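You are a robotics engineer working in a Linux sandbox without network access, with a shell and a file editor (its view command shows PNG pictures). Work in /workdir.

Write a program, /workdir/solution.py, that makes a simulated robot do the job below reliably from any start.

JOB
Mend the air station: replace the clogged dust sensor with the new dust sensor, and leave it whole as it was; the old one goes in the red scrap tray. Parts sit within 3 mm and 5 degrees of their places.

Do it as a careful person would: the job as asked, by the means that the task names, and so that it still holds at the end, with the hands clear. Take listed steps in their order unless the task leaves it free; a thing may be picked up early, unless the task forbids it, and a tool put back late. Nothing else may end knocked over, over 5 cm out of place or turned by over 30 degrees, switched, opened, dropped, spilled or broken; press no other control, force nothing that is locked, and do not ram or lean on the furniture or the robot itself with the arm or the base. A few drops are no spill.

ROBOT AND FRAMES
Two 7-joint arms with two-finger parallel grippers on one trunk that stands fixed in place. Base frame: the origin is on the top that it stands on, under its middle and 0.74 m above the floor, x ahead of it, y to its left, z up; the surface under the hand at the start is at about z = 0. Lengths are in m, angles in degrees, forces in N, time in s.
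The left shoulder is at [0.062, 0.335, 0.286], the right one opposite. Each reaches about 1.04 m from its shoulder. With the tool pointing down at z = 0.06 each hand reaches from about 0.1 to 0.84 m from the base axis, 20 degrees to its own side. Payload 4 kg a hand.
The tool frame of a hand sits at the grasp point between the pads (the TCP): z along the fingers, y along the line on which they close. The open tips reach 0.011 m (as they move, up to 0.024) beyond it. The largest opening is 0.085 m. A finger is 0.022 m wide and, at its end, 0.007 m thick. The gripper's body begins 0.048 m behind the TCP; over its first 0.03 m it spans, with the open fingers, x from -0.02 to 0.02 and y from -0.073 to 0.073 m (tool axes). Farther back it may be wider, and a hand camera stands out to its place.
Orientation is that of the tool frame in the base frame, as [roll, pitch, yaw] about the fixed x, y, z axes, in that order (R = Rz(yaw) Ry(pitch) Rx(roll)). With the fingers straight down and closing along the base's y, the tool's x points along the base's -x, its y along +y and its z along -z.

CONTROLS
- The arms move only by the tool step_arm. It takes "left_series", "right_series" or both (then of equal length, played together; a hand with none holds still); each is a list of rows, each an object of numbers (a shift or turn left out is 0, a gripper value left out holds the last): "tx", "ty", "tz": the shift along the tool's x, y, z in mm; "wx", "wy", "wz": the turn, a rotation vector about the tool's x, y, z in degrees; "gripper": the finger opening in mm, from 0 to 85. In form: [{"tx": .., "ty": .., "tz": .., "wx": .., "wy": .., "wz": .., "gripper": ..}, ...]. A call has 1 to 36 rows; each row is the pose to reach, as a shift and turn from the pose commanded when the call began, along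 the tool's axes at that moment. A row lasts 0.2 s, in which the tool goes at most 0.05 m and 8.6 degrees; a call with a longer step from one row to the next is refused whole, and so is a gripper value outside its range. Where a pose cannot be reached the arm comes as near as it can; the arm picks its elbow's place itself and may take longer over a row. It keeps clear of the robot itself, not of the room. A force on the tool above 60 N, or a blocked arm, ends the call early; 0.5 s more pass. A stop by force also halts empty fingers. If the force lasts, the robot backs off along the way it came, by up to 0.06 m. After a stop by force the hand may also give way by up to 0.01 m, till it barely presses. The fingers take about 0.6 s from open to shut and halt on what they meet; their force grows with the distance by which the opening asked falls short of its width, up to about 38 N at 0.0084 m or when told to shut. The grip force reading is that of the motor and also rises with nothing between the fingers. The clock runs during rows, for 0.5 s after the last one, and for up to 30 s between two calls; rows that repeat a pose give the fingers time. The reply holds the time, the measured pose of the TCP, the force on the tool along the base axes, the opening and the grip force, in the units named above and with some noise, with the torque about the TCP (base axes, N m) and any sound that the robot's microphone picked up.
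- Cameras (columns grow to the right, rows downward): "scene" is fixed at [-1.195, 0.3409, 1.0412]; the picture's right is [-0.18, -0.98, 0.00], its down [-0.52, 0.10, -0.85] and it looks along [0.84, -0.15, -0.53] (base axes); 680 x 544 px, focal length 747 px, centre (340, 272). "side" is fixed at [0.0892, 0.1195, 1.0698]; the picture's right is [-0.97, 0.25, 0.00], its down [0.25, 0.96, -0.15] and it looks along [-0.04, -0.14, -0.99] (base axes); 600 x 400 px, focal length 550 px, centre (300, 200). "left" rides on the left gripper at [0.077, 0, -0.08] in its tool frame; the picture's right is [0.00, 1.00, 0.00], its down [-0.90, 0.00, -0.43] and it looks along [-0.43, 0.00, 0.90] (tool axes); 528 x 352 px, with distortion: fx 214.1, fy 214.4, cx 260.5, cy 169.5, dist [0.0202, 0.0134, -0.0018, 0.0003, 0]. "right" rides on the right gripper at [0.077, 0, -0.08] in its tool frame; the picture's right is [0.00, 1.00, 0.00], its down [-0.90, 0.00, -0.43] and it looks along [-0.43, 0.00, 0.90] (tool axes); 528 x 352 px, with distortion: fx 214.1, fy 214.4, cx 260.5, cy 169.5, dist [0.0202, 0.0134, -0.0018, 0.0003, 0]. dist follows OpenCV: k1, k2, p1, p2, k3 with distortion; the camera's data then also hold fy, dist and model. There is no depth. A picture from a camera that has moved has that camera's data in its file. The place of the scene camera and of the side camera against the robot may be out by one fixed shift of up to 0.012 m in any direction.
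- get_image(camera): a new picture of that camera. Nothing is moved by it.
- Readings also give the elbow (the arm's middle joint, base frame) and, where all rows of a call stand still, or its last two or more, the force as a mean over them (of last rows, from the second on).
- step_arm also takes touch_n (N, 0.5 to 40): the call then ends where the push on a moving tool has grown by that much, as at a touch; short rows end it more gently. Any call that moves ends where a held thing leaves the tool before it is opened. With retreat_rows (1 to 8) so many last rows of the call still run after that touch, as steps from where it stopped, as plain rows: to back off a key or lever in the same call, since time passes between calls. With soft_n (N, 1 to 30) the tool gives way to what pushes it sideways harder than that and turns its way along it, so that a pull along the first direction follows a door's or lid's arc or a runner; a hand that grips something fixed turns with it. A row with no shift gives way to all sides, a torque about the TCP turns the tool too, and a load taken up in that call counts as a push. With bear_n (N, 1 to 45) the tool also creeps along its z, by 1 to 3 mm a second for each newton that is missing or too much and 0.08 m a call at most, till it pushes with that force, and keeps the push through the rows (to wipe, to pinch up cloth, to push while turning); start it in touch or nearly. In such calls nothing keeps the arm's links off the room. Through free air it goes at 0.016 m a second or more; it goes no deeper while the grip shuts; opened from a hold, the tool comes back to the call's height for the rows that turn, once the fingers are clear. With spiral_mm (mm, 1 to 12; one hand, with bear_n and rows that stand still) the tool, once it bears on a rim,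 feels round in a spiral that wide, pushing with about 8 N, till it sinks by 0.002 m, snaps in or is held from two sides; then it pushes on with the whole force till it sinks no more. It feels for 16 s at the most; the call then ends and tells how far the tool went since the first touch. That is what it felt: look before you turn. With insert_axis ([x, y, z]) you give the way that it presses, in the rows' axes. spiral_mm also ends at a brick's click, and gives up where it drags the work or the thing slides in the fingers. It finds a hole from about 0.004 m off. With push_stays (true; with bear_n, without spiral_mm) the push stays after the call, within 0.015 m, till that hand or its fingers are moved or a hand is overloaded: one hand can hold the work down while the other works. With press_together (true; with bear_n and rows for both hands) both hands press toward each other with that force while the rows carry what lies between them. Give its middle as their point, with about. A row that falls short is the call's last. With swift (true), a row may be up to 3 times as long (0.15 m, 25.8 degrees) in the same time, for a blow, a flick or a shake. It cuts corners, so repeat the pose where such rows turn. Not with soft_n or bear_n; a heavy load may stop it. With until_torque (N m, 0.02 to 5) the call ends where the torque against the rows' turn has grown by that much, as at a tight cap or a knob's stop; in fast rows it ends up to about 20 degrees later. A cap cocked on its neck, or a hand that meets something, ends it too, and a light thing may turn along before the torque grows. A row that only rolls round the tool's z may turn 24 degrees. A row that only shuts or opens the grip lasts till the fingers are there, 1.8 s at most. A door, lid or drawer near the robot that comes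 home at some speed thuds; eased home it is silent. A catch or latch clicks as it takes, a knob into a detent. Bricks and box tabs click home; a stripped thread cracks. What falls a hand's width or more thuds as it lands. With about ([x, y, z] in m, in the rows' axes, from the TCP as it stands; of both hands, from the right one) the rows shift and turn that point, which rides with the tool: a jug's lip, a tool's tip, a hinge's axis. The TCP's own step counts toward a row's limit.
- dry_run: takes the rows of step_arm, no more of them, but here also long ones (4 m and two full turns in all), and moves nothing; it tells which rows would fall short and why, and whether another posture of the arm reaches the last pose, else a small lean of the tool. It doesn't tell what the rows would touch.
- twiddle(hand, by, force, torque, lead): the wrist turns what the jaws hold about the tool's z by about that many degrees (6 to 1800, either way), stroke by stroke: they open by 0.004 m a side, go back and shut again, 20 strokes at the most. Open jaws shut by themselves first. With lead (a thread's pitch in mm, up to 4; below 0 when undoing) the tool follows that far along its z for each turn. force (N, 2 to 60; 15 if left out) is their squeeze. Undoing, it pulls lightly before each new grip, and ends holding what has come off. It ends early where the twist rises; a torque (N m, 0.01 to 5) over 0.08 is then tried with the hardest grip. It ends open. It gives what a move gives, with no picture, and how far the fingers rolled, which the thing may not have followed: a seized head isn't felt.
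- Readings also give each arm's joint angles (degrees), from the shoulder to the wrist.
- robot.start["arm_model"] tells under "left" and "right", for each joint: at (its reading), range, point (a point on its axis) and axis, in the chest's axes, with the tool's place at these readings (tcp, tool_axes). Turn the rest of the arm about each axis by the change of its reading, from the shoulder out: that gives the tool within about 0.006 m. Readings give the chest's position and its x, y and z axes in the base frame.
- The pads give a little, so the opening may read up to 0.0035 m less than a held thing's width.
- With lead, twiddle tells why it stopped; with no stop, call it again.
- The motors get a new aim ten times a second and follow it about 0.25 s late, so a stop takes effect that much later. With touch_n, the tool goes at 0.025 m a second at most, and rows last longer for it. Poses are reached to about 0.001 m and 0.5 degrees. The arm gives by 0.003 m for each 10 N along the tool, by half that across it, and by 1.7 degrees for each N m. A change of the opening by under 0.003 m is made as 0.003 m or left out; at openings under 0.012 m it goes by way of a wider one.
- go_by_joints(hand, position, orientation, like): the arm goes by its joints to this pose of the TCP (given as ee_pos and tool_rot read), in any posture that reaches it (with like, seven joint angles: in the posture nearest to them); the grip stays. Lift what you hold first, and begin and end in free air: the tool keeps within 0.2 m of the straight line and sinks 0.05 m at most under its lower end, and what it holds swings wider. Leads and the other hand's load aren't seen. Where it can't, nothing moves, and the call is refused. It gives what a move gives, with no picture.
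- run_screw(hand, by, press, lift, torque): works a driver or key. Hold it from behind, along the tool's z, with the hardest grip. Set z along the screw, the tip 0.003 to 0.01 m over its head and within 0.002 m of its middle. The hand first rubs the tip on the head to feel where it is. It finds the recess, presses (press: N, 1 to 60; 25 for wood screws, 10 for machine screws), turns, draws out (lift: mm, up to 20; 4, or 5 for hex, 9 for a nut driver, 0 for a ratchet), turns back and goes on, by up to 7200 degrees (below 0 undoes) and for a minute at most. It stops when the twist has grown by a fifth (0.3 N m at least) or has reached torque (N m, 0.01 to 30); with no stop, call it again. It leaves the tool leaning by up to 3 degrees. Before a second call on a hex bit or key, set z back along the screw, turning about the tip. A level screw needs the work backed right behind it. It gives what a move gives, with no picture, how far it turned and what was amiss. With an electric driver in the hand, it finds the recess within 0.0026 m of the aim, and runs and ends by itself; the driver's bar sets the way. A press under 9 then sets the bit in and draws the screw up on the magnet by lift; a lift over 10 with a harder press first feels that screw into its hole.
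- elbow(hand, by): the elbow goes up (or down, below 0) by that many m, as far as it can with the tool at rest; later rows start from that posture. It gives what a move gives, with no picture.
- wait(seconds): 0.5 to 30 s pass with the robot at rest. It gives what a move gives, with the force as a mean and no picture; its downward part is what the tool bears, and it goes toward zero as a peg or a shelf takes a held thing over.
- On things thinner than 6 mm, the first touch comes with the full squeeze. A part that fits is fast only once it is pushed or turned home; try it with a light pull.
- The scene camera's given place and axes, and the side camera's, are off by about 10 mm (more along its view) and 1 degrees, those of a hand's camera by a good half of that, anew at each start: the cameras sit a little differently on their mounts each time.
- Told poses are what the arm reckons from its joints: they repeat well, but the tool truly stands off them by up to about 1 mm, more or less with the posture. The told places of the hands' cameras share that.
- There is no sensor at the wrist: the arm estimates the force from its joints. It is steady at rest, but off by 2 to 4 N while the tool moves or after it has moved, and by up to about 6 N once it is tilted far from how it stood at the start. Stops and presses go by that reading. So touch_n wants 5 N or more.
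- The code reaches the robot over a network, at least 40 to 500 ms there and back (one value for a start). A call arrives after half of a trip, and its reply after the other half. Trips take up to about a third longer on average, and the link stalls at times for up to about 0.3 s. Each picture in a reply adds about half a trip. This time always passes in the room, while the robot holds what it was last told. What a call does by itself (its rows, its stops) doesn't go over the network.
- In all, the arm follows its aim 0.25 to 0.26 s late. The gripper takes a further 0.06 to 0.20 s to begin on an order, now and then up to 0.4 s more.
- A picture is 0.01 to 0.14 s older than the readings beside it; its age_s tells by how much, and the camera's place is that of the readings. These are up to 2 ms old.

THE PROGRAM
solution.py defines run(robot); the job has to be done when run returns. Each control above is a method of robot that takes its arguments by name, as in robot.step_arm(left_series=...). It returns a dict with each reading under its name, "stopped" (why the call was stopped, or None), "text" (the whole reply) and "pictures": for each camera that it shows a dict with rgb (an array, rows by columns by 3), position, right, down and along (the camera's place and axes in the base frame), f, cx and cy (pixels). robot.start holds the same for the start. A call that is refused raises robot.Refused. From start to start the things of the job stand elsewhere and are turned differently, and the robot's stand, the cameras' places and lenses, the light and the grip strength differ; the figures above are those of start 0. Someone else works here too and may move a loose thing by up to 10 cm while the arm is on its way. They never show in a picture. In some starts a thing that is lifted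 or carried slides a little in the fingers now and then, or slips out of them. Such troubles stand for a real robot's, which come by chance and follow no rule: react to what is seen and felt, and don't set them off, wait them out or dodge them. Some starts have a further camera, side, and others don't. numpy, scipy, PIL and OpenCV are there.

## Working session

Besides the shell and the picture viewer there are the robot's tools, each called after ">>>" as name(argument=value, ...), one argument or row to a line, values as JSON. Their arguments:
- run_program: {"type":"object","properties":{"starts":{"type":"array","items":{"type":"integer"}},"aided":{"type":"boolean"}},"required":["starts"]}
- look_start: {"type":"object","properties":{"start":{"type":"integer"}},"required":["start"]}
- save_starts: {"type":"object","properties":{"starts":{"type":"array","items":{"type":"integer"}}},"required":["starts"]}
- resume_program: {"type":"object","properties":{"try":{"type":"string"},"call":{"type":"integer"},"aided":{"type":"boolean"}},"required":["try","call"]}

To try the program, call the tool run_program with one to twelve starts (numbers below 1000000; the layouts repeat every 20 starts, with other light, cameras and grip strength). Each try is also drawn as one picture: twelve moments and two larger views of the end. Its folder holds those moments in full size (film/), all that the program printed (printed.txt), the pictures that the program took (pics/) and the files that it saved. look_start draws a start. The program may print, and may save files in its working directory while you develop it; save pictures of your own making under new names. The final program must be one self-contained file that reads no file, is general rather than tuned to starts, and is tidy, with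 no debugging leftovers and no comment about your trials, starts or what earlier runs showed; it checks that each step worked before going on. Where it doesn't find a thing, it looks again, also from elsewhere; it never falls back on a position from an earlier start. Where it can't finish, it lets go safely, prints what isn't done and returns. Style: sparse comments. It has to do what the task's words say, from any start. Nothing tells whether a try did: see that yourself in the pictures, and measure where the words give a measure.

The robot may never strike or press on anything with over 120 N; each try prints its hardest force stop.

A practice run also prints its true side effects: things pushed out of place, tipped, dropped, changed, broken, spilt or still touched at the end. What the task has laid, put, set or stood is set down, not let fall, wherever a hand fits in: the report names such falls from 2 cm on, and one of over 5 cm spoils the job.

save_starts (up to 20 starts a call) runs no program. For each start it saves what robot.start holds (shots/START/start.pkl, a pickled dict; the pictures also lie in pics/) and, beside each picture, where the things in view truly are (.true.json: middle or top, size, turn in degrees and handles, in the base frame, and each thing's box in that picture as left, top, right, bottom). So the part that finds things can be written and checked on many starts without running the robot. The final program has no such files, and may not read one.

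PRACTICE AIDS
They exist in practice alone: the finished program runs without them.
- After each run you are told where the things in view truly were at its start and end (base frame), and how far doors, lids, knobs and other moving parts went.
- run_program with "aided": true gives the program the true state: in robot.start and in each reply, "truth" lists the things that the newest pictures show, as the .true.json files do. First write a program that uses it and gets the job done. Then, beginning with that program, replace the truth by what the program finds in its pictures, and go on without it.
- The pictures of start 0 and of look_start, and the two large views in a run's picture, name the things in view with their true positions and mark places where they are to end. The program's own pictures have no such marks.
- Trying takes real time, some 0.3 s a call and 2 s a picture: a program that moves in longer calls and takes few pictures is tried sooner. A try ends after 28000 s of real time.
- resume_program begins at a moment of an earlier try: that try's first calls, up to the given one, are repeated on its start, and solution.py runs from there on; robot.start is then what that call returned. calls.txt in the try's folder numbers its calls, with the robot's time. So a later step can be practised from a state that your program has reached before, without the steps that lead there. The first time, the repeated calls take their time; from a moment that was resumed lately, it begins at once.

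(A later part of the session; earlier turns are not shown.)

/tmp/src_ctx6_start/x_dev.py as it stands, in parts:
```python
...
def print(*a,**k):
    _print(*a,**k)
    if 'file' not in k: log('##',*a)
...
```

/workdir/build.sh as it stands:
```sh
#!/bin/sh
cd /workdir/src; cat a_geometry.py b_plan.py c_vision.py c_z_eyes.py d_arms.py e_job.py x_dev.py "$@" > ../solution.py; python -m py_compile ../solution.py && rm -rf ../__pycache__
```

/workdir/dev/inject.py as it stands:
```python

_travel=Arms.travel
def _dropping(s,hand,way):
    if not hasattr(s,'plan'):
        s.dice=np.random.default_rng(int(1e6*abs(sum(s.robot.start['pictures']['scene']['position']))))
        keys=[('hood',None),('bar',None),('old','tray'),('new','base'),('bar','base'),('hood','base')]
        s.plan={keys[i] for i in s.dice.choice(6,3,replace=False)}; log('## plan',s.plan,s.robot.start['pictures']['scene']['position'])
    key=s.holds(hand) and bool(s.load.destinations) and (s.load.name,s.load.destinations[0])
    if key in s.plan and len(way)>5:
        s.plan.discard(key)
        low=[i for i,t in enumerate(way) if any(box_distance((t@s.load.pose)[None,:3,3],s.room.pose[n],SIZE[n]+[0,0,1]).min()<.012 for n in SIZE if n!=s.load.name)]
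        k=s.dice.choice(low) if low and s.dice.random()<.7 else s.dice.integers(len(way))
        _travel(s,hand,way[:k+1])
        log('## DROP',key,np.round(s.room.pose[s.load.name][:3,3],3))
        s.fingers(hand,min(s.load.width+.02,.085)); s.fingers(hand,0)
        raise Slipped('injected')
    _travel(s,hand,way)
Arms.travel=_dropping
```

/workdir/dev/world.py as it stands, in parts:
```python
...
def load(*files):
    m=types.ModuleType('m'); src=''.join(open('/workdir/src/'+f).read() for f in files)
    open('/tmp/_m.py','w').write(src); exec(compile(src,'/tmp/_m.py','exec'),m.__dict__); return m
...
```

>>> run_program(
  starts=[501,503,506,507,508,510,512,514,515,519],
  aided=true,
)

```text
start 501: the program ran to its end; ended at 604 s after 307 calls; force stops 0; side effects: none; picture: runs/028_start501/film.png
truly, at the start (base frame, m): air station base middle [0.144, 0.157, 0.024], turned 161.0 degrees; new dust sensor middle [0.086, -0.063, 0.011], turned -28.0 degrees; air station hood middle [0.144, 0.157, 0.032], turned 161.0 degrees; red scrap tray top [0.221, -0.006, 0.004], turned -126.0 degrees; red plug middle [0.448, 0.493, 0.006], turned 135.0 degrees; orange power switch middle [0.506, 0.242, 0.089], slid to 0.0 (shut 0.0, open 0.016); red plug middle [0.479, 0.462, 0.006], turned 135.0 degrees; yellow plug middle [0.512, 0.429, 0.006], turned 135.0 degrees; green plug middle [0.377, 0.422, 0.006], turned -45.0 degrees; green plug middle [0.408, 0.391, 0.006], turned -45.0 degrees; yellow plug middle [0.543, 0.398, 0.006], turned 135.0 degrees; scrap tray middle [0.221, -0.006, 0.011], turned -126.0 degrees; blue plug middle [0.44, 0.358, 0.006], turned -45.0 degrees; blue patch lead middle [0.366, 0.253, 0.003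]; blue plug middle [0.471, 0.327, 0.006], turned -45.0 degrees; patch chart middle [0.709, 0.161, 0.187], turned -135.0 degrees
truly, at the end (base frame, m): air station base middle [0.144, 0.159, 0.024], turned 161.0 degrees; new dust sensor middle [0.144, 0.159, 0.026], turned -19.0 degrees; air station hood middle [0.144, 0.159, 0.032], turned 161.0 degrees; clogged dust sensor middle [0.221, -0.005, 0.015], turned 144.0 degrees; red scrap tray top [0.221, -0.006, 0.004], turned -126.0 degrees; green plug middle [0.377, 0.422, 0.006], turned -45.0 degrees; green plug middle [0.408, 0.391, 0.006], turned -45.0 degrees; blue plug middle [0.44, 0.358, 0.006], turned -45.0 degrees; scrap tray middle [0.221, -0.006, 0.011], turned -126.0 degrees; green patch lead middle [0.303, 0.317, 0.003]; orange power switch middle [0.506, 0.242, 0.089], slid to 0.0 (shut 0.0, open 0.016); blue patch lead middle [0.366, 0.253, 0.003]
truly, parts that move: orange power switch slides from 0 (shut) to 16 (open) mm: 0 at the start, 0 to 0 on the way, 0 at the end
Trouble: injected.
Trouble: injected.
Trouble: injected.
The air station is mended.

start 503: the program ran to its end; ended at 503 s after 271 calls; force stops 0; side effects: none; picture: runs/028_start503/film.png
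truly, at the start (base frame, m): air station base middle [0.254, -0.02, 0.024], turned -83.0 degrees; new dust sensor middle [0.16, -0.143, 0.011], turned -76.0 degrees; air station hood middle [0.254, -0.02, 0.032], turned -83.0 degrees; red scrap tray top [0.417, -0.066, 0.004], turned -9.0 degrees; orange power switch middle [0.436, 0.279, 0.089], slid to 0.0 (shut 0.0, open 0.016); patch chart middle [0.637, 0.365, 0.187], turned -90.0 degrees; scrap tray middle [0.417, -0.066, 0.011], turned -9.0 degrees; blue patch lead middle [0.33, 0.188, 0.003]; blue plug middle [0.352, 0.315, 0.006], turned 0.0 degrees; green patch lead middle [0.24, 0.188, 0.003]; blue plug middle [0.308, 0.315, 0.006], turned 0.0 degrees
truly, at the end (base frame, m): air station base middle [0.254, -0.02, 0.024], turned -83.0 degrees; new dust sensor middle [0.255, -0.02, 0.026], turned -83.0 degrees; air station hood middle [0.254, -0.02, 0.032], turned -83.0 degrees; red scrap tray top [0.417, -0.066, 0.004], turned -9.0 degrees; scrap tray middle [0.417, -0.066, 0.011], turned -9.0 degrees; green patch lead middle [0.24, 0.188, 0.003]; orange power switch middle [0.436, 0.279, 0.089], slid to 0.0 (shut 0.0, open 0.016); blue patch lead middle [0.33, 0.188, 0.003]; blue plug middle [0.352, 0.315, 0.006], turned 0.0 degrees; blue plug middle [0.308, 0.315, 0.006], turned 0.0 degrees; green plug middle [0.262, 0.315, 0.006], turned 0.0 degrees; green plug middle [0.218, 0.315, 0.006], turned 0.0 degrees; patch chart middle [0.637, 0.365, 0.187], turned -90.0 degrees; yellow plug middle [0.352, 0.416, 0.006], turned -180.0 degrees; yellow plug middle [0.308, 0.416, 0.006], turned -180.0 degrees; red plug middle [0.262, 0.416, 0.006], turned -180.0 degrees
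truly, parts that move: orange power switch slides from 0 (shut) to 16 (open) mm: 0 at the start, 0 to 0 on the way, 0 at the end
Trouble: injected.
Trouble: injected.
Trouble: injected.
The air station is mended.

start 506: the program ran to its end; ended at 547 s after 310 calls; force stops 0; side effects: none; picture: runs/028_start506/film.png
truly, at the start (base frame, m): air station base middle [0.206, 0.011, 0.024], turned -105.0 degrees; new dust sensor middle [0.428, -0.037, 0.011], turned 20.0 degrees; air station hood middle [0.206, 0.011, 0.032], turned -105.0 degrees; red scrap tray top [0.375, -0.147, 0.004], turned 170.0 degrees; orange power switch middle [0.436, 0.279, 0.089], slid to 0.0 (shut 0.0, open 0.016); blue patch lead middle [0.33, 0.188, 0.003]; patch chart middle [0.637, 0.365, 0.187], turned -90.0 degrees; green patch lead middle [0.24, 0.188, 0.003]; blue plug middle [0.352, 0.315, 0.006], turned 0.0 degrees; scrap tray middle [0.375, -0.147, 0.011], turned 170.0 degrees; blue plug middle [0.308, 0.315, 0.006], turned 0.0 degrees; green plug middle [0.262, 0.315, 0.006], turned 0.0 degrees; green plug middle [0.218, 0.315, 0.006], turned 0.0 degrees; yellow plug middle [0.352, 0.416, 0.006], turned -180.0 degrees; yellow plug middle [0.308, 0.416, 0.006], turned -180.0 degrees; red plug middle [0.262, 0.416, 0.006], turned -180.0 degrees
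truly, at the end (base frame, m): air station base middle [0.206, 0.01, 0.024], turned -105.0 degrees; new dust sensor middle [0.206, 0.01, 0.026], turned -105.0 degrees; air station hood middle [0.206, 0.01, 0.032], turned -105.0 degrees; clogged dust sensor middle [0.375, -0.147, 0.015], turned -100.0 degrees; red scrap tray top [0.375, -0.147, 0.004], turned 170.0 degrees; green patch lead middle [0.24, 0.188, 0.003]; blue patch lead middle [0.33, 0.188, 0.003]; scrap tray middle [0.375, -0.147, 0.011], turned 170.0 degrees; green plug middle [0.218, 0.315, 0.006], turned 0.0 degrees; green plug middle [0.262, 0.315, 0.006], turned 0.0 degrees; orange power switch middle [0.436, 0.279, 0.089], slid to 0.0 (shut 0.0, open 0.016); blue plug middle [0.308, 0.315, 0.006], turned 0.0 degrees; blue plug middle [0.352, 0.315, 0.006], turned 0.0 degrees; orange t-shirt middle [0.078, -0.514, 0.026], its own corners (two of the hem, then the upper outer ends) [[0.06, -0.506, 0.001], [0.094, -0.565, 0.001], [0.116, -0.601, 0.005], [0.012, -0.441, 0.001]], the middle of its top edge [0.079, -0.629, 0.001], 24% lying open; red plug middle [0.218, 0.416, 0.006], turned -180.0 degrees; red plug middle [0.262, 0.416, 0.006], turned -180.0 degrees
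truly, parts that move: orange power switch slides from 0 (shut) to 16 (open) mm: 0 at the start, 0 to 0 on the way, 0 at the end
Trouble: injected.
Trouble: injected.
Trouble: injected.
The air station is mended.

start 507: the program ran to its end; ended at 508 s after 313 calls; force stops 0; side effects: none; picture: runs/028_start507/film.png
truly, at the start (base frame, m): air station base middle [0.272, 0.11, 0.024], turned -139.0 degrees; new dust sensor middle [0.223, -0.042, 0.011], turned -48.0 degrees; air station hood middle [0.272, 0.11, 0.032], turned -139.0 degrees; red scrap tray top [0.341, 0.018, 0.004], turned 125.0 degrees; orange power switch middle [0.576, 0.242, 0.089], slid to 0.0 (shut 0.0, open 0.016); scrap tray middle [0.341, 0.018, 0.011], turned 125.0 degrees; blue plug middle [0.542, 0.327, 0.006], turned -45.0 degrees; blue plug middle [0.511, 0.358, 0.006], turned -45.0 degrees; green plug middle [0.478, 0.391, 0.006], turned -45.0 degrees; yellow plug middle [0.613, 0.398, 0.006], turned 135.0 degrees; yellow plug middle [0.582, 0.429, 0.006], turned 135.0 degrees; green plug middle [0.447, 0.422, 0.006], turned -45.0 degrees; blue patch lead middle [0.437, 0.253, 0.003]; red plug middle [0.55, 0.462, 0.006], turned 135.0 degrees; green patch lead middle [0.374, 0.317, 0.003]; red plug middle [0.519, 0.493, 0.006], turned 135.0 degrees
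truly, at the end (base frame, m): air station base middle [0.272, 0.11, 0.024], turned -139.0 degrees; new dust sensor middle [0.272, 0.11, 0.026], turned -138.0 degrees; air station hood middle [0.272, 0.11, 0.032], turned -139.0 degrees; clogged dust sensor middle [0.341, 0.019, 0.015], turned -145.0 degrees; red scrap tray top [0.341, 0.018, 0.004], turned 125.0 degrees; green patch lead middle [0.374, 0.317, 0.003]; blue patch lead middle [0.437, 0.253, 0.003]; green plug middle [0.478, 0.391, 0.006], turned -45.0 degrees; green plug middle [0.447, 0.422, 0.006], turned -45.0 degrees; blue plug middle [0.511, 0.358, 0.006], turned -45.0 degrees; scrap tray middle [0.341, 0.018, 0.011], turned 125.0 degrees; orange power switch middle [0.576, 0.242, 0.089], slid to 0.0 (shut 0.0, open 0.016); blue plug middle [0.542, 0.327, 0.006], turned -45.0 degrees; patch chart middle [0.78, 0.161, 0.187], turned -135.0 degrees
truly, parts that move: orange power switch slides from 0 (shut) to 16 (open) mm: 0 at the start, 0 to 0 on the way, 0 at the end
Trouble: injected.
Trouble: injected.
Trouble: injected.
The air station is mended.

start 508: the program ran to its end; ended at 565 s after 350 calls; force stops 0; side effects: none; picture: runs/028_start508/film.png
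truly, at the start (base frame, m): air station base middle [0.212, -0.072, 0.024], turned -114.0 degrees; new dust sensor middle [0.308, 0.051, 0.011], turned 174.0 degrees; air station hood middle [0.212, -0.072, 0.032], turned -114.0 degrees; red scrap tray top [0.371, -0.191, 0.004], turned -121.0 degrees; orange power switch middle [0.436, 0.279, 0.089], slid to 0.0 (shut 0.0, open 0.016); blue patch lead middle [0.33, 0.188, 0.003]; patch chart middle [0.637, 0.365, 0.187], turned -90.0 degrees; scrap tray middle [0.371, -0.191, 0.011], turned -121.0 degrees; green patch lead middle [0.24, 0.188, 0.003]; blue plug middle [0.352, 0.315, 0.006], turned 0.0 degrees; blue plug middle [0.308, 0.315, 0.006], turned 0.0 degrees; green plug middle [0.262, 0.315, 0.006], turned 0.0 degrees; green plug middle [0.218, 0.315, 0.006], turned 0.0 degrees; yellow plug middle [0.352, 0.416, 0.006], turned -180.0 degrees
truly, at the end (base frame, m): air station base middle [0.212, -0.073, 0.024], turned -114.0 degrees; new dust sensor middle [0.212, -0.073, 0.026], turned 66.0 degrees; air station hood middle [0.212, -0.073, 0.032], turned -114.0 degrees; clogged dust sensor middle [0.372, -0.191, 0.015], turned -60.0 degrees; red scrap tray top [0.371, -0.191, 0.004], turned -121.0 degrees; scrap tray middle [0.371, -0.191, 0.011], turned -121.0 degrees; green patch lead middle [0.24, 0.188, 0.003]; blue patch lead middle [0.33, 0.188, 0.003]; orange power switch middle [0.436, 0.279, 0.089], slid to 0.0 (shut 0.0, open 0.016); green plug middle [0.262, 0.315, 0.006], turned 0.0 degrees; green plug middle [0.218, 0.315, 0.006], turned 0.0 degrees; blue plug middle [0.308, 0.315, 0.006], turned 0.0 degrees; blue plug middle [0.352, 0.315, 0.006], turned 0.0 degrees
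truly, parts that move: orange power switch slides from 0 (shut) to 16 (open) mm: 0 at the start, 0 to 0 on the way, 0 at the end
Trouble: injected.
Trouble: injected.
Trouble: injected.
Trouble: the new sensor left the fingers.
The air station is mended.

start 510: the program ran to its end; ended at 560 s after 338 calls; force stops 0; side effects: none; picture: runs/028_start510/film.png
truly, at the start (base frame, m): air station base middle [0.316, 0.093, 0.024], turned -104.0 degrees; new dust sensor middle [0.147, 0.201, 0.011], turned -88.0 degrees; air station hood middle [0.316, 0.093, 0.032], turned -104.0 degrees; red scrap tray top [0.237, -0.059, 0.004], turned 70.0 degrees; orange power switch middle [0.576, 0.243, 0.089], slid to 0.0 (shut 0.0, open 0.016); blue plug middle [0.511, 0.358, 0.006], turned -45.0 degrees; green plug middle [0.478, 0.391, 0.006], turned -45.0 degrees; blue plug middle [0.542, 0.327, 0.006], turned -45.0 degrees; green plug middle [0.447, 0.422, 0.006], turned -45.0 degrees; yellow plug middle [0.582, 0.43, 0.006], turned 135.0 degrees; red plug middle [0.55, 0.462, 0.006], turned 135.0 degrees; yellow plug middle [0.613, 0.398, 0.006], turned 135.0 degrees; red plug middle [0.519, 0.493, 0.006], turned 135.0 degrees; scrap tray middle [0.237, -0.059, 0.011], turned 70.0 degrees; blue patch lead middle [0.437, 0.253, 0.003]; green patch lead middle [0.374, 0.317, 0.003]
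truly, at the end (base frame, m): air station base middle [0.314, 0.094, 0.024], turned -103.0 degrees; new dust sensor middle [0.315, 0.094, 0.026], turned 77.0 degrees; air station hood middle [0.314, 0.094, 0.032], turned -103.0 degrees; clogged dust sensor middle [0.237, -0.058, 0.015], turned -49.0 degrees; red scrap tray top [0.237, -0.059, 0.004], turned 70.0 degrees; green plug middle [0.447, 0.422, 0.006], turned -45.0 degrees; green plug middle [0.478, 0.391, 0.006], turned -45.0 degrees; green patch lead middle [0.374, 0.317, 0.003]; blue plug middle [0.511, 0.358, 0.006], turned -45.0 degrees; red plug middle [0.519, 0.493, 0.006], turned 135.0 degrees; scrap tray middle [0.237, -0.059, 0.011], turned 70.0 degrees; blue patch lead middle [0.437, 0.253, 0.003]; red plug middle [0.55, 0.462, 0.006], turned 135.0 degrees; blue plug middle [0.542, 0.327, 0.006], turned -45.0 degrees; yellow plug middle [0.582, 0.43, 0.006], turned 135.0 degrees; orange power switch middle [0.576, 0.243, 0.089], slid to 0.0 (shut 0.0, open 0.016)
truly, parts that move: orange power switch slides from 0 (shut) to 16 (open) mm: 0 at the start, 0 to 0 on the way, 0 at the end
Trouble: injected.
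Trouble: injected.
Trouble: injected.
The air station is mended.

start 512: the program ran to its end; ended at 523 s after 293 calls; force stops 0; side effects: none; picture: runs/028_start512/film.png
truly, at the start (base frame, m): air station base middle [0.193, 0.137, 0.024], turned -180.0 degrees; new dust sensor middle [0.319, 0.033, 0.011], turned -124.0 degrees; air station hood middle [0.193, 0.137, 0.032], turned -180.0 degrees; red scrap tray top [0.257, -0.055, 0.004], turned 28.0 degrees; green plug middle [0.447, 0.422, 0.006], turned -45.0 degrees; red plug middle [0.519, 0.493, 0.006], turned 135.0 degrees; green plug middle [0.478, 0.391, 0.006], turned -45.0 degrees; red plug middle [0.55, 0.462, 0.006], turned 135.0 degrees; scrap tray middle [0.257, -0.055, 0.011], turned 28.0 degrees; blue plug middle [0.511, 0.358, 0.006], turned -45.0 degrees; yellow plug middle [0.582, 0.43, 0.006], turned 135.0 degrees; blue plug middle [0.542, 0.327, 0.006], turned -45.0 degrees; yellow plug middle [0.613, 0.398, 0.006], turned 135.0 degrees; green patch lead middle [0.374, 0.317, 0.003]; orange power switch middle [0.576, 0.243, 0.089], slid to 0.0 (shut 0.0, open 0.016); blue patch lead middle [0.437, 0.253, 0.003]
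truly, at the end (base frame, m): air station base middle [0.193, 0.137, 0.024], turned -179.0 degrees; new dust sensor middle [0.193, 0.137, 0.026], turned -180.0 degrees; air station hood middle [0.193, 0.137, 0.032], turned -179.0 degrees; clogged dust sensor middle [0.257, -0.055, 0.015], turned 149.0 degrees; red scrap tray top [0.257, -0.055, 0.004], turned 28.0 degrees; green plug middle [0.447, 0.422, 0.006], turned -45.0 degrees; green plug middle [0.478, 0.391, 0.006], turned -45.0 degrees; green patch lead middle [0.374, 0.317, 0.003]; blue plug middle [0.511, 0.358, 0.006], turned -45.0 degrees; red plug middle [0.519, 0.493, 0.006], turned 135.0 degrees; red plug middle [0.55, 0.462, 0.006], turned 135.0 degrees; blue patch lead middle [0.437, 0.253, 0.003]; blue plug middle [0.542, 0.327, 0.006], turned -45.0 degrees; yellow plug middle [0.582, 0.43, 0.006], turned 135.0 degrees; scrap tray middle [0.257, -0.055, 0.011], turned 28.0 degrees; orange power switch middle [0.576, 0.243, 0.089], slid to 0.0 (shut 0.0, open 0.016)
truly, parts that move: orange power switch slides from 0 (shut) to 16 (open) mm: 0 at the start, 0 to 0 on the way, 0 at the end
Trouble: injected.
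Trouble: injected.
Trouble: injected.
The air station is mended.

start 514: the program ran to its end; ended at 575 s after 333 calls; force stops 0; side effects: none; picture: runs/028_start514/film.png
truly, at the start (base frame, m): air station base middle [0.317, -0.043, 0.024], turned -87.0 degrees; new dust sensor middle [0.237, -0.222, 0.011], turned -75.0 degrees; air station hood middle [0.317, -0.043, 0.032], turned -87.0 degrees; red scrap tray top [0.44, -0.112, 0.004], turned -90.0 degrees; orange power switch middle [0.436, 0.279, 0.089], slid to 0.0 (shut 0.0, open 0.016); blue patch lead middle [0.33, 0.188, 0.003]; patch chart middle [0.637, 0.365, 0.187], turned -90.0 degrees; scrap tray middle [0.44, -0.112, 0.011], turned -90.0 degrees; green patch lead middle [0.24, 0.188, 0.003]; blue plug middle [0.352, 0.314, 0.006], turned 0.0 degrees; blue plug middle [0.308, 0.314, 0.006], turned 0.0 degrees; green plug middle [0.262, 0.314, 0.006], turned 0.0 degrees; green plug middle [0.218, 0.314, 0.006], turned 0.0 degrees; yellow plug middle [0.352, 0.415, 0.006], turned 180.0 degrees; yellow plug middle [0.308, 0.415, 0.006], turned 180.0 degrees
truly, at the end (base frame, m): air station base middle [0.317, -0.043, 0.024], turned -87.0 degrees; new dust sensor middle [0.318, -0.043, 0.026], turned -87.0 degrees; air station hood middle [0.317, -0.043, 0.032], turned -86.0 degrees; clogged dust sensor middle [0.441, -0.112, 0.015], turned -30.0 degrees; red scrap tray top [0.44, -0.112, 0.004], turned -90.0 degrees; scrap tray middle [0.44, -0.112, 0.011], turned -90.0 degrees; blue patch lead middle [0.33, 0.188, 0.003]; green patch lead middle [0.24, 0.188, 0.003]; orange power switch middle [0.436, 0.279, 0.089], slid to 0.0 (shut 0.0, open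 0.016); blue plug middle [0.352, 0.314, 0.006], turned 0.0 degrees; blue plug middle [0.308, 0.314, 0.006], turned 0.0 degrees; green plug middle [0.262, 0.314, 0.006], turned 0.0 degrees; green plug middle [0.218, 0.314, 0.006], turned 0.0 degrees
truly, parts that move: orange power switch slides from 0 (shut) to 16 (open) mm: 0 at the start, 0 to 0 on the way, 0 at the end
Trouble: the clogged sensor left the fingers.
Trouble: injected.
Trouble: injected.
Trouble: injected.
The air station is mended.

start 515: the program ran to its end; ended at 485 s after 280 calls; force stops 0; side effects: none; picture: runs/028_start515/film.png
truly, at the start (base frame, m): air station base middle [0.211, 0.144, 0.024], turned -135.0 degrees; new dust sensor middle [0.166, -0.013, 0.011], turned 122.0 degrees; air station hood middle [0.211, 0.144, 0.032], turned -135.0 degrees; red scrap tray top [0.257, -0.054, 0.004], turned 66.0 degrees; red plug middle [0.483, 0.458, 0.006], turned 135.0 degrees; red plug middle [0.515, 0.427, 0.006], turned 135.0 degrees; green plug middle [0.412, 0.386, 0.006], turned -45.0 degrees; green plug middle [0.443, 0.355, 0.006], turned -45.0 degrees; yellow plug middle [0.547, 0.394, 0.006], turned 135.0 degrees; scrap tray middle [0.257, -0.054, 0.011], turned 66.0 degrees; blue plug middle [0.476, 0.323, 0.006], turned -45.0 degrees; yellow plug middle [0.578, 0.363, 0.006], turned 135.0 degrees; orange power switch middle [0.541, 0.207, 0.089], slid to 0.0 (shut 0.0, open 0.016); blue plug middle [0.507, 0.292, 0.006], turned -45.0 degrees; green patch lead middle [0.338, 0.281, 0.003]; blue patch lead middle [0.402, 0.218, 0.003]
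truly, at the end (base frame, m): air station base middle [0.211, 0.144, 0.024], turned -135.0 degrees; new dust sensor middle [0.211, 0.144, 0.026], turned 45.0 degrees; air station hood middle [0.211, 0.144, 0.032], turned -135.0 degrees; clogged dust sensor middle [0.258, -0.054, 0.015], turned -174.0 degrees; red scrap tray top [0.257, -0.054, 0.004], turned 66.0 degrees; green patch lead middle [0.338, 0.281, 0.003]; green plug middle [0.412, 0.386, 0.006], turned -45.0 degrees; green plug middle [0.443, 0.355, 0.006], turned -45.0 degrees; blue plug middle [0.476, 0.323, 0.006], turned -45.0 degrees; blue patch lead middle [0.402, 0.218, 0.003]; blue plug middle [0.507, 0.292, 0.006], turned -45.0 degrees; orange power switch middle [0.541, 0.207, 0.089], slid to 0.0 (shut 0.0, open 0.016); scrap tray middle [0.257, -0.054, 0.011], turned 66.0 degrees; patch chart middle [0.744, 0.125, 0.187], turned -135.0 degrees
truly, parts that move: orange power switch slides from 0 (shut) to 16 (open) mm: 0 at the start, 0 to 0 on the way, 0 at the end
Trouble: injected.
Trouble: injected.
Trouble: injected.
The air station is mended.

start 519: the program ran to its end; ended at 449 s after 278 calls; force stops 0; side effects: none; picture: runs/028_start519/film.png
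truly, at the start (base frame, m): air station base middle [0.22, 0.111, 0.024], turned -126.0 degrees; new dust sensor middle [0.135, 0.011, 0.011], turned -101.0 degrees; air station hood middle [0.22, 0.111, 0.032], turned -126.0 degrees; red scrap tray top [0.33, 0.04, 0.004], turned 42.0 degrees; scrap tray middle [0.33, 0.04, 0.011], turned 42.0 degrees; orange power switch middle [0.541, 0.207, 0.089], slid to 0.0 (shut 0.0, open 0.016); red plug middle [0.515, 0.427, 0.006], turned 135.0 degrees; red plug middle [0.483, 0.458, 0.006], turned 135.0 degrees; yellow plug middle [0.547, 0.394, 0.006], turned 135.0 degrees; green plug middle [0.443, 0.355, 0.006], turned -45.0 degrees; green plug middle [0.412, 0.386, 0.006], turned -45.0 degrees; blue plug middle [0.476, 0.323, 0.006], turned -45.0 degrees; yellow plug middle [0.578, 0.363, 0.006], turned 135.0 degrees; blue plug middle [0.507, 0.292, 0.006], turned -45.0 degrees; green patch lead middle [0.338, 0.281, 0.003]; blue patch lead middle [0.402, 0.218, 0.003]
truly, at the end (base frame, m): air station base middle [0.221, 0.11, 0.024], turned -126.0 degrees; new dust sensor middle [0.221, 0.11, 0.026], turned -126.0 degrees; air station hood middle [0.221, 0.11, 0.032], turned -127.0 degrees; clogged dust sensor middle [0.33, 0.039, 0.015], turned -78.0 degrees; red scrap tray top [0.33, 0.04, 0.004], turned 42.0 degrees; green plug middle [0.443, 0.355, 0.006], turned -45.0 degrees; blue plug middle [0.476, 0.323, 0.006], turned -45.0 degrees; orange power switch middle [0.541, 0.207, 0.089], slid to 0.0 (shut 0.0, open 0.016); green plug middle [0.412, 0.386, 0.006], turned -45.0 degrees; blue plug middle [0.507, 0.292, 0.006], turned -45.0 degrees; green patch lead middle [0.338, 0.281, 0.003]; red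 plug middle [0.515, 0.427, 0.006], turned 135.0 degrees; yellow plug middle [0.547, 0.394, 0.006], turned 135.0 degrees; blue patch lead middle [0.402, 0.218, 0.003]; red plug middle [0.483, 0.458, 0.006], turned 135.0 degrees; yellow plug middle [0.578, 0.363, 0.006], turned 135.0 degrees
truly, parts that move: orange power switch slides from 0 (shut) to 16 (open) mm: 0 at the start, 0 to 0 on the way, 0 at the end
Trouble: injected.
Trouble: injected.
Trouble: the fingers did not close on the clamp bar.
Trouble: injected.
The air station is mended.
```

```bash
cd /workdir; cat > dev/final_truth.py <<'E'
import pickle,glob,sys,numpy as np,math
for r in sorted(glob.glob('/workdir/runs/%s_*'%sys.argv[1])):
    last={}
    for f in sorted(glob.glob(r+'/p*.pkl'),key=lambda f:int(f.split('/p')[-1][:-4])):
        T={t['name']:t for t in pickle.load(open(f,'rb'))['truth'] or []}
        for n in ('clamp bar','new dust sensor','air station hood'):
            if n in T and 'air station base' in T:
                b=T['air station base']; t=T[n]
                last[n]=(np.round(1000*(np.array(t['centre'])-b['centre']+[0,0,.024]),1).tolist(),round((t['yaw']-b['yaw']+90)%360-90),t.get('tilt'))
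    print(r[-12:],last)
E
python dev/final_truth.py 028; python dev/final_truth.py 027; grep -h "^settle\|^drag\|## DROP\|## Trouble: the" runs/028_*/log.txt | cut -c1-120
```

```text
028_start501 {'new dust sensor': ([0.0, 0.0, 26.0], 180, 0), 'air station hood': ([0.0, 0.0, 32.0], 0, 0), 'clamp bar': ([0.0, 0.0, 42.0], 1, 0)}
028_start503 {'new dust sensor': ([1.0, 0.0, 26.0], 0, 0), 'air station hood': ([0.0, 0.0, 32.0], 0, 0), 'clamp bar': ([0.0, 0.0, 42.0], 0, 0)}
028_start506 {'new dust sensor': ([0.0, 0.0, 26.0], 0, 0), 'air station hood': ([0.0, 0.0, 32.0], 0, 0), 'clamp bar': ([0.0, 0.0, 42.0], 0, 0)}
028_start507 {'new dust sensor': ([0.0, 0.0, 26.0], 1, 0), 'air station hood': ([0.0, 0.0, 32.0], 0, 0), 'clamp bar': ([0.0, -1.0, 42.0], -1, 0)}
028_start508 {'new dust sensor': ([0.0, 0.0, 26.0], 180, 0), 'air station hood': ([0.0, 0.0, 32.0], 0, 0), 'clamp bar': ([0.0, -1.0, 42.0], 0, 0)}
028_start510 {'new dust sensor': ([1.0, 0.0, 26.0], 180, 0), 'air station hood': ([0.0, 0.0, 32.0], 0, 0), 'clamp bar': ([0.0, 0.0, 42.0], 0, 0)}
028_start512 {'new dust sensor': ([0.0, 0.0, 26.0], -1, 0), 'air station hood': ([0.0, 0.0, 32.0], 0, 0), 'clamp bar': ([0.0, -1.0, 42.0], -1, 0)}
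028_start514 {'new dust sensor': ([1.0, 0.0, 26.0], 0, 0), 'air station hood': ([0.0, 0.0, 32.0], 1, 0), 'clamp bar': ([1.0, 0.0, 42.0], 0, 0)}
028_start515 {'new dust sensor': ([0.0, 0.0, 26.0], 180, 0), 'air station hood': ([0.0, 0.0, 32.0], 0, 0), 'clamp bar': ([0.0, 0.0, 42.0], 0, 0)}
028_start519 {'new dust sensor': ([0.0, 0.0, 26.0], 0, 0), 'air station hood': ([0.0, 0.0, 32.0], -1, 0), 'clamp bar': ([0.0, 0.0, 42.0], 0, 0)}
027_start400 {'new dust sensor': ([1.0, 0.0, 26.0], 180, 0), 'air station hood': ([0.0, 0.0, 32.0], 0, 0), 'clamp bar': ([1.0, 0.0, 42.0], 0, 0)}
027_start402 {'new dust sensor': ([0.0, 0.0, 26.0], 0, 0), 'air station hood': ([0.0, 0.0, 32.0], 0, 0), 'clamp bar': ([-1.0, 0.0, 42.0], 0, 0)}
027_start403 {'new dust sensor': ([0.0, 0.0, 26.0], 0, 0), 'air station hood': ([0.0, 0.0, 32.0], 0, 0), 'clamp bar': ([0.0, 0.0, 42.0], 0, 0)}
027_start404 {'new dust sensor': ([0.0, 0.0, 26.0], 181, 0), 'air station hood': ([0.0, 0.0, 32.0], 1, 0), 'clamp bar': ([-1.0, 0.0, 42.0], 0, 0)}
027_start405 {'new dust sensor': ([0.0, 0.0, 26.0], 0, 0), 'air station hood': ([0.0, 0.0, 32.0], 0, 0), 'clamp bar': ([0.0, 0.0, 42.0], 0, 0)}
027_start409 {'new dust sensor': ([0.0, 0.0, 26.0], 180, 0), 'air station hood': ([0.0, 0.0, 32.0], 0, 0), 'clamp bar': ([0.0, 0.0, 42.0], 0, 0)}
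027_start411 {'new dust sensor': ([-1.0, 0.0, 26.0], 180, 0), 'air station hood': ([0.0, 0.0, 32.0], 0, 0), 'clamp bar': ([-1.0, 0.0, 42.0], 0, 0)}
027_start413 {'new dust sensor': ([1.0, -1.0, 26.0], 0, 0), 'air station hood': ([0.0, 0.0, 32.0], 1, 0), 'clamp bar': ([1.0, -1.0, 42.0], 0, 0)}
027_start416 {'new dust sensor': ([0.0, -1.0, 26.0], 0, 0), 'air station hood': ([0.0, 0.0, 32.0], 0, 0), 'clamp bar': ([0.0, -1.0, 42.0], 0, 0)}
027_start417 {'new dust sensor': ([0.0, 0.0, 26.0], 0, 0), 'air station hood': ([0.0, 0.0, 32.0], 0, 0), 'clamp bar': ([0.0, -1.0, 42.0], 0, 0)}
027_start418 {'new dust sensor': ([0.0, 0.0, 26.0], 180, 0), 'air station hood': ([0.0, 0.0, 32.0], 0, 0), 'clamp bar': ([0.0, 0.0, 42.0], 0, 0)}
## DROP ('hood', 'lift') [0.143 0.158 0.081]
settle hood base [0.1447 0.1587 0.0329] 0 0 0.0129
## DROP ('bar', 'hover') [0.15  0.147 0.066]
settle bar None [0.1469 0.0583 0.0051] 0 0 0.0001
## DROP ('hood', 'hover') [0.148 0.155 0.082]
settle hood None [0.1485 0.1557 0.0334] 2 2 0.0134
## DROP ('hood', 'lift') [ 0.254 -0.019  0.082]
settle hood base [ 0.2545 -0.0191  0.0331] 1 1 0.0131
## DROP ('new', 'hover') [ 0.256 -0.02   0.071]
settle new base [ 0.2543 -0.0204  0.0258] 1 1 0.0148
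## DROP ('hood', 'hover') [ 0.256 -0.02   0.081]
settle hood None [ 0.2473 -0.021   0.0333] 3 3 0.0133
## DROP ('hood', 'lift') [0.206 0.01  0.081]
settle hood base [0.2057 0.0105 0.0333] 0 0 0.0133
## DROP ('new', 'hover') [0.198 0.008 0.072]
settle new None [0.1982 0.008  0.0316] 0 0 0.0206
## DROP ('hood', 'hover') [ 0.21  -0.004  0.081]
settle hood None [ 0.2078 -0.004   0.0484] 20 20 0.0284
settle hood None [ 0.2077 -0.0043  0.0485] 20 20 0.0285
settle hood None [ 0.2081 -0.0044  0.0487] 21 21 0.0287
## DROP ('hood', 'lift') [0.273 0.11  0.081]
settle hood base [0.272  0.1097 0.033 ] 0 0 0.013
## DROP ('new', 'hover') [0.268 0.118 0.072]
settle new None [0.2698 0.1147 0.0302] 8 8 0.0192
settle new None [0.2703 0.1154 0.0319] 7 7 0.0209
settle new None [0.2699 0.1152 0.0305] 9 9 0.0195
## DROP ('hood', 'hover') [0.272 0.104 0.082]
settle hood None [0.2683 0.105  0.0331] 2 2 0.0131
## DROP ('bar', 'lift') [ 0.211 -0.073  0.066]
settle bar base [ 0.2116 -0.0726  0.0418] 1 1 0.0368
## DROP ('old', 'lift') [ 0.212 -0.073  0.072]
settle old None [ 0.2101 -0.0712  0.0266] 29 29 0.0156
settle old None [ 0.2118 -0.0713  0.0233] 7 7 0.0123
settle old None [ 0.2109 -0.0714  0.0243] 6 6 0.0133
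settle old None [ 0.2095 -0.0752  0.0321] 12 12 0.0211
settle old None [ 0.2123 -0.0707  0.0225] 8 8 0.0115
settle old None [ 0.2117 -0.0711  0.0228] 5 5 0.0118
## DROP ('new', 'hover') [ 0.207 -0.071  0.072]
settle new None [ 0.205  -0.0638  0.0316] 1 1 0.0206
## Trouble: the new sensor left the fingers.
settle new None [ 0.2159 -0.0638  0.0399] 46 46 0.0179
settle new None [ 0.2156 -0.0639  0.0407] 47 45 0.0187
settle new None [ 0.2159 -0.0637  0.0404] 47 45 0.0184
settle new None [ 0.3196 -0.3039  0.0101] 1 1 -0.0009
## DROP ('hood', 'lift') [0.315 0.092 0.082]
settle hood base [0.3146 0.0922 0.0338] 0 0 0.0138
## DROP ('new', 'hover') [0.307 0.078 0.071]
settle new None [0.3736 0.0902 0.0232] 82 18 0.0062
settle new None [0.3725 0.0905 0.0228] 81 20 0.0058
settle new None [0.2393 0.2124 0.0106] 1 1 -0.0004
## DROP ('hood', 'hover') [0.316 0.096 0.082]
settle hood base [0.3137 0.0933 0.033 ] 1 1 0.013
## DROP ('hood', 'lift') [0.193 0.137 0.082]
settle hood None [0.1921 0.1364 0.0349] 0 0 0.0149
## DROP ('bar', 'lift') [0.193 0.137 0.067]
settle bar None [0.1942 0.1346 0.0446] 12 12 0.0396
settle bar base [0.1928 0.1357 0.0423] 2 2 0.0373
## DROP ('bar', 'hover') [0.2   0.144 0.067]
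settle bar None [0.216  0.2402 0.0049] 0 0 -0.0001
drag bar [-0.0125     -0.02165064 -0.        ] ('right', 3.241219403481206)
## Trouble: the clogged sensor left the fingers.
settle old base [ 0.3168 -0.0406  0.0236] 4 4 0.0126
## DROP ('old', 'lift') [ 0.318 -0.042  0.073]
settle old base [ 0.3169 -0.0418  0.0256] 2 2 0.0146
## DROP ('new', 'hover') [ 0.313 -0.035  0.072]
settle new None [ 0.3161 -0.0388  0.0345] 12 12 0.0235
settle new None [ 0.3164 -0.0371  0.0322] 14 14 0.0212
settle new None [ 0.316  -0.0372  0.0318] 15 15 0.0208
## DROP ('hood', 'hover') [ 0.307 -0.048  0.081]
settle hood None [ 0.3238 -0.0452  0.0374] 9 9 0.0174
settle hood None [ 0.3239 -0.0447  0.0372] 10 10 0.0172
settle hood None [ 0.3238 -0.0451  0.0373] 9 9 0.0173
## DROP ('hood', 'lift') [0.21  0.143 0.082]
settle hood None [0.2139 0.1482 0.0333] 2 2 0.0133
## DROP ('old', 'lift') [0.209 0.143 0.073]
settle old base [0.209  0.1426 0.0237] 2 2 0.0127
## DROP ('new', 'hover') [0.213 0.136 0.072]
settle new None [0.2226 0.139  0.0315] 0 0 0.0205
## DROP ('bar', 'lift') [0.221 0.111 0.065]
settle bar None [0.2212 0.1113 0.0437] 10 10 0.0387
settle bar base [0.2216 0.1102 0.0422] 2 2 0.0372
## DROP ('old', 'lift') [0.221 0.111 0.072]
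settle old base [0.2203 0.1089 0.0231] 2 2 0.0121
## Trouble: the fingers did not close on the clamp bar.
## DROP ('hood', 'hover') [0.229 0.113 0.081]
settle hood None [0.2247 0.1088 0.0334] 3 3 0.0134
```

```bash
cd /workdir; grep -n -B14 -A12 "did not close" runs/028_start519/log.txt | cut -c1-200; grep -n "close_on" -B3 -A3 runs/028_start519/trace.txt | cut -c1-210 | sed -n 40,62p; echo; grep -A12 "^drag" -B6 runs/028_start512/log.txt | cut -c1-200;  grep "drag" runs/028_start512/trace.txt | cut -c1-220
```

```text
54-  p28 c147 r confirm<let_go | tray s0.95 v0.83 c1.00 x10 |old [-0.2  1.3  0. ] 0.3 t0 u0.6  
55-confirm old 0.78 1.0 0.76 [-0.8 -0.7 -0.4  0.1  1.6 -0.2]
56-transfer new base 2.6 ('right', 0.034, 16)
57-  p29 c150 r reach | new s1.00 v1.00 c0.82 x1 |new [0.2 0.7 0. ] 0.1 t0 u0.6  
58-  p30 c152 r reach | new s1.00 v1.00 c0.94 x1 |new [0.3 0.5 0. ] 0.2 t0 u0.6  
59-  p31 c159 r hover | new s0.92 v1.00 c0.95 x0; base s0.97 v0.77 c0.78 x0 |base [-0.2  0.5 -0. ] -0.3 t0 |new [ 0.1 -0.3 -0.1] -0.3 t1 u0.5  
60-  p32 c161 r hover | new s0.91 v1.00 c0.97 x3; base s0.82 v0.70 c0.73 x1 |base [-0.1  0.4 -0. ] -0.2 t0 |new [-0.5  0.3 -0.4] -0.2 t0 u0.5  
61-  p33 c165 r look_at_load<seat<_seated | new s0.91 v0.83 c0.86 x2 |new [-0.3  0.6 -0.2] -0.2 t0 u0.5  
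62-seat new 0 0 [-0.   0.3 -0.2] [0.1 0.3 0. ] -0.4 3.2 True
63-  p34 c168 r confirm<let_go | base s0.83 v0.73 c0.85 x0 |new [-0.1  0.4  0. ] -0.3 t0 u0.5  
64-confirm new 1.0 0.85 0.87 [ 0.   0.4 -0.1  0.5  0.1  0.1]
65-transfer bar base 0.7 ('right', 0.016, 0)
66-  p35 c172 r reach | bar s1.00 v1.00 c0.96 x0 |bar [ 0.3  0.2 -0. ] 0.3 t0 u0.5  
67-  p36 c174 r reach | bar s1.00 v1.00 c0.99 x2 |bar [ 0.7  0.1 -0. ] 0.4 t0 u0.5  
68:## Trouble: the fingers did not close on the clamp bar.
69-  p37 c180 r recover<run | bar s1.00 v1.00 c0.70 x0 |bar [-0.1 -0.1 -0. ] 0.1 t0 u0.5 CHANGE  
70-transfer bar base 2.0 ('right', 0.016, 16)
71-  p38 c183 r reach | bar s1.00 v1.00 c0.97 x0 |bar [ 0.1  0.1 -0. ] 0.2 t0 u0.5  
72-  p39 c185 r reach | bar s1.00 v1.00 c0.69 x1 |bar [ 0.  -0.1 -0. ] 0.2 t0 u0.5  
73-  p40 c192 r hover | bar s0.95 v1.00 c0.84 x1; base s0.94 v0.53 c0.64 x0 |base [-0.2  0.7 -0. ] -0.3 t0 |bar [0.5 0.6 0. ] -0.4 t0 u0.5  
74-  p41 c194 r hover | bar s0.94 v1.00 c0.78 x0; base s0.84 v0.62 c0.63 x1 |base [-0.2  0.6 -0. ] -0.3 t0 |bar [0.4 0.3 0.1] 0.1 t1 u0.5  
75-  p42 c198 r look_at_load<seat<_seated | bar s0.94 v0.81 c0.92 x0 |bar [ 0.5  0.5 -0. ] -0.4 t0 u0.5  
76-seat bar 0 0 [ 0.4 -0.6 -0. ] [ 0.   0.1 -0.1] 0.1 1.1 True
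77-  p43 c201 r confirm<let_go | base s0.88 v0.77 c0.94 x0 |bar [-0.3  0.5 -0. ] -0.3 t0 u0.5  
78-confirm bar 1.0 0.84 0.86 [ 0.5 -0.6  0.   0.8  0.  -0.2]
79-transfer hood base 0.8 ('right', 0.057, 8)
80-  p44 c205 r reach | hood s0.99 v1.00 c1.00 x1 |hood [0.4 0.3 0. ] -0.2 t0 u0.5  
--
152-152 image right
153-153 259.2 straight<reach<transfer<advance right 1 [0.1364, 0.0151, 0.0697] [-179.9, 16.1, 79.1] F [0.3, 0.3, 1.4] op 0.05 0.1 oF [0.6, -0.7, -0.2] 
154-154 262.3 feel<reach<transfer<advance right 12 [0.1363, 0.0156, 0.0342] [-179.9, 16.1, 79.1] F [0.9, -1.6, 2.2] op 0.05 0.1 oF [0.7, -0.7, -0.1] 
155:155 263.5 fingers<close_on<transfer<advance<run right 1 [0.1362, 0.0159, 0.0343] [-179.9, 16.1, 79.1] F [1.3, -1.7, 1.7] op 0.034 32.5 oF [0.6, -0.8, -0.1] 
156-156 265.0 straight<rise<lift<_lifted right 4 [0.1361, 0.016, 0.0423] [-179.8, 16.0, 79.1] F [1.4, -0.2, -1.1] op 0.034 32.9 oF [0.7, -0.8, -0.2] 
157-157 266.6 straight<rise<lift<_lifted right 5 [0.1368, 0.0163, 0.0781] [-179.8, 16.0, 79.1] F [0.6, 0.9, -2.5] op 0.034 32.8 oF [0.8, -0.8, -0.2] 
158-158 268.9 travel<go<watch_from<hover right 8 [0.2002, 0.0851, 0.0961] [179.5, 15.8, 53.6] F [-1.5, 0.0, -1.4] op 0.034 32.6 oF [0.7, -0.6, -0.2] 
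--
174-174 image right
175-175 291.9 straight<reach<transfer<advance right 1 [0.2206, -0.0408, 0.0606] [179.9, 0.1, 53.5] F [-0.2, 0.0, 2.2] op 0.0319 0.1 oF [0.7, -0.8, -0.2] 
176-176 295.0 feel<reach<transfer<advance right 12 [0.2217, -0.0391, 0.026] [179.8, -0.3, 53.5] F [1.9, -1.8, 1.1] op 0.0319 0.0 oF [0.6, -0.8, -0.2] 
177:177 296.2 fingers<close_on<transfer<advance<run right 1 [0.2217, -0.0391, 0.0261] [-179.7, -0.4, 53.5] F [1.8, -1.3, 0.6] op 0.0 27.0 oF [0.6, -0.8, -0.2] 
178-178 299.5 straight<recover<run<run right 13 [0.221, -0.0392, 0.1004] [-179.7, -0.5, 53.5] F [-0.8, -1.6, -1.8] op 0.0 26.8 oF [0.6, -0.8, -0.4] 
179-179 300.9 fingers<recover<run<run<<module> right 1 [0.221, -0.0393, 0.1002] [-179.7, -0.4, 53.5] F [-0.8, -1.9, -1.3] op 0.0851 0.1 oF [0.6, -0.9, -0.3] 
180-180 image right
--
185-185 image right
186-186 308.6 straight<reach<transfer<advance right 1 [0.1624, -0.1084, 0.0624] [179.7, 16.0, 53.4] F [0.3, 1.1, -0.1] op 0.0319 0.0 oF [0.6, -0.9, -0.2] 
187-187 311.6 feel<reach<transfer<advance right 12 [0.163, -0.1077, 0.0282] [-179.8, 16.1, 53.1] F [0.3, 0.3, 0.1] op 0.0319 0.1 oF [0.5, -0.9, -0.4] 
188:188 312.9 fingers<close_on<transfer<advance<run right 1 [0.1629, -0.1077, 0.0282] [-179.8, 16.0, 53.1] F [0.2, 0.3, 0.2] op 0.016 32.6 oF [0.6, -0.8, -0.2] 
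189-189 314.3 straight<rise<lift<_lifted right 4 [0.1632, -0.1076, 0.0363] [-179.8, 16.0, 53.1] F [0.8, 1.8, -1.8] op 0.016 33.2 oF [0.5, -0.7, -0.2] 
190-190 316.0 straight<rise<lift<_lifted right 5 [0.1626, -0.1081, 0.0712] [-179.8, 16.0, 53.1] F [0.4, 0.5, -0.8] op 0.016 32.9 oF [0.6, -0.8, -0.3] 

## DROP ('bar', 'hover') [0.2   0.144 0.067]
## Trouble: injected.
find bar [(1.0, 24, 1.0, 0.97), (1.0, 24, 1.0, 0.81), (1.0, 24, 1.0, 0.8), (1.0, 24, 1.0, 0.79)]
settle bar None [0.216  0.2402 0.0049] 0 0 -0.0001
  p42 c209 r recover<run | bar s1.00 v1.00 c0.80 x0 |bar [0.  0.1 0. ] 0.5 t0 u0.4 CHANGE 3.7s 
transfer bar base 100.0 None
drag bar [-0.0125     -0.02165064 -0.        ] ('right', 3.241219403481206)
  p43 c214 r reach | bar s1.00 v0.67 c0.79 x0 |bar [ 0.2 -0.2  0. ] 0.6 t0 u0.4  
  p44 c216 r reach | bar s1.00 v0.35 c0.83 x2 |bar [ 0.2 -0.3  0. ] 0.6 t0 u0.4  
  p45 c224 r confirm<drag | bar s0.78 v1.00 c0.78 x1 |bar [0.2 0.3 0. ] 0.4 t0 u0.4  
transfer bar base 3.3 ('right', 0.016, 16)
  p46 c229 r reach | bar s1.00 v1.00 c0.97 x0 |bar [0.1 0.3 0. ] 0.4 t0 u0.4  
  p47 c231 r reach | bar s1.00 v1.00 c0.72 x0 |bar [0.1 0.2 0. ] 0.4 t0 u0.3  
  p48 c238 r hover | bar s1.00 v1.00 c0.93 x0; base s0.94 v0.53 c0.81 x0 |base [-0.4 -0.7 -0. ] -0.4 t0 |bar [-1.4  0.1 -0.9] 0.2 t0 u0.3  
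  p49 c240 r hover | bar s0.97 v1.00 c0.94 x1; base s0.93 v0.59 c0.85 x1 |base [-0.3 -0.8 -0. ] -0.4 t0 |bar [-0.7  0.2 -1.1] -0.3 t1 u0.3  
  p50 c244 r look_at_load<seat<_seated | bar s1.00 v0.82 c0.98 x0 |bar [-1.1  0.  -0.3] -0.2 t1 u0.3  
seat bar 0 0 [ 0.2 -0.2 -0.3] [-0.2  0.1  0.2] -0.4 4.2 True
  p51 c247 r confirm<let_go | base s0.92 v0.75 c0.95 x0 |bar [-0.4  0.3 -0. ] 0.6 t0 u0.3  
confirm bar 1.0 0.91 0.95 [ 0.8 -0.3  0.6 -0.1 -0.5 -0.1]
210 381.9 fingers<reach<drag<transfer<advance right 1 [0.2003, 0.1446, 0.0919] [-179.9, -0.6, 1.0] F [-0.4, -0.3, 0.7] op 0.0 29.6 oF [0.1, -0.4, 0.0] 
215 390.2 travel<go<reach<drag right 3 [0.2154, 0.2356, 0.0823] [179.8, 14.8, 74.6] F [-1.0, -1.5, 1.9] op 0.0 29.6 oF [0.0, -0.4, -0.1] 
217 392.8 straight<reach<drag<transfer right 1 [0.215, 0.235, 0.0698] [179.9, 15.2, 74.6] F [-2.4, 0.0, 1.2] op 0.0 29.7 oF [0.0, -0.3, 0.2] 
218 396.8 feel<reach<drag<transfer right 12 [0.2152, 0.2366, 0.0373] [-179.6, 15.0, 74.7] F [-1.1, 0.2, 2.0] op 0.0 29.3 oF [-0.1, -0.3, 0.0] 
219 399.0 feel<drag<transfer<advance right 8 [0.215, 0.2365, 0.0358] [-179.7, 14.8, 74.7] F [-1.3, 1.0, 3.2] op 0.0 29.0 oF [0.0, -0.5, -0.1] ["stopped in row 7 (right hand): the force on the tool changed by as much as w
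220 400.2 shift_up<drag<transfer<advance right 2 [0.2151, 0.2367, 0.0358] [-179.7, 14.8, 74.7] F [-1.5, 0.6, 5.0] op 0.0 29.5 oF [-0.1, -0.3, -0.1] 
221 403.6 drag<transfer<advance<run right 13 [0.2024, 0.2151, 0.0357] [-179.7, 14.8, 74.7] F [1.5, 2.8, 4.2] op 0.0 30.3 oF [0.1, -0.3, -0.1] 
222 405.7 straight<rise<drag<transfer right 6 [0.2025, 0.2147, 0.0947] [-179.6, 14.8, 74.7] F [1.2, -0.4, 2.1] op 0.0 29.7 oF [0.0, -0.2, -0.1] 
223 407.3 fingers<drag<transfer<advance<run right 1 [0.2024, 0.2148, 0.0947] [-179.6, 14.8, 74.7] F [1.2, -0.2, 2.2] op 0.0851 0.1 oF [0.0, -0.3, -0.1] 
```

```bash
cd /workdir; ./build.sh ../dev/inject.py
```

```text
(no output)
```

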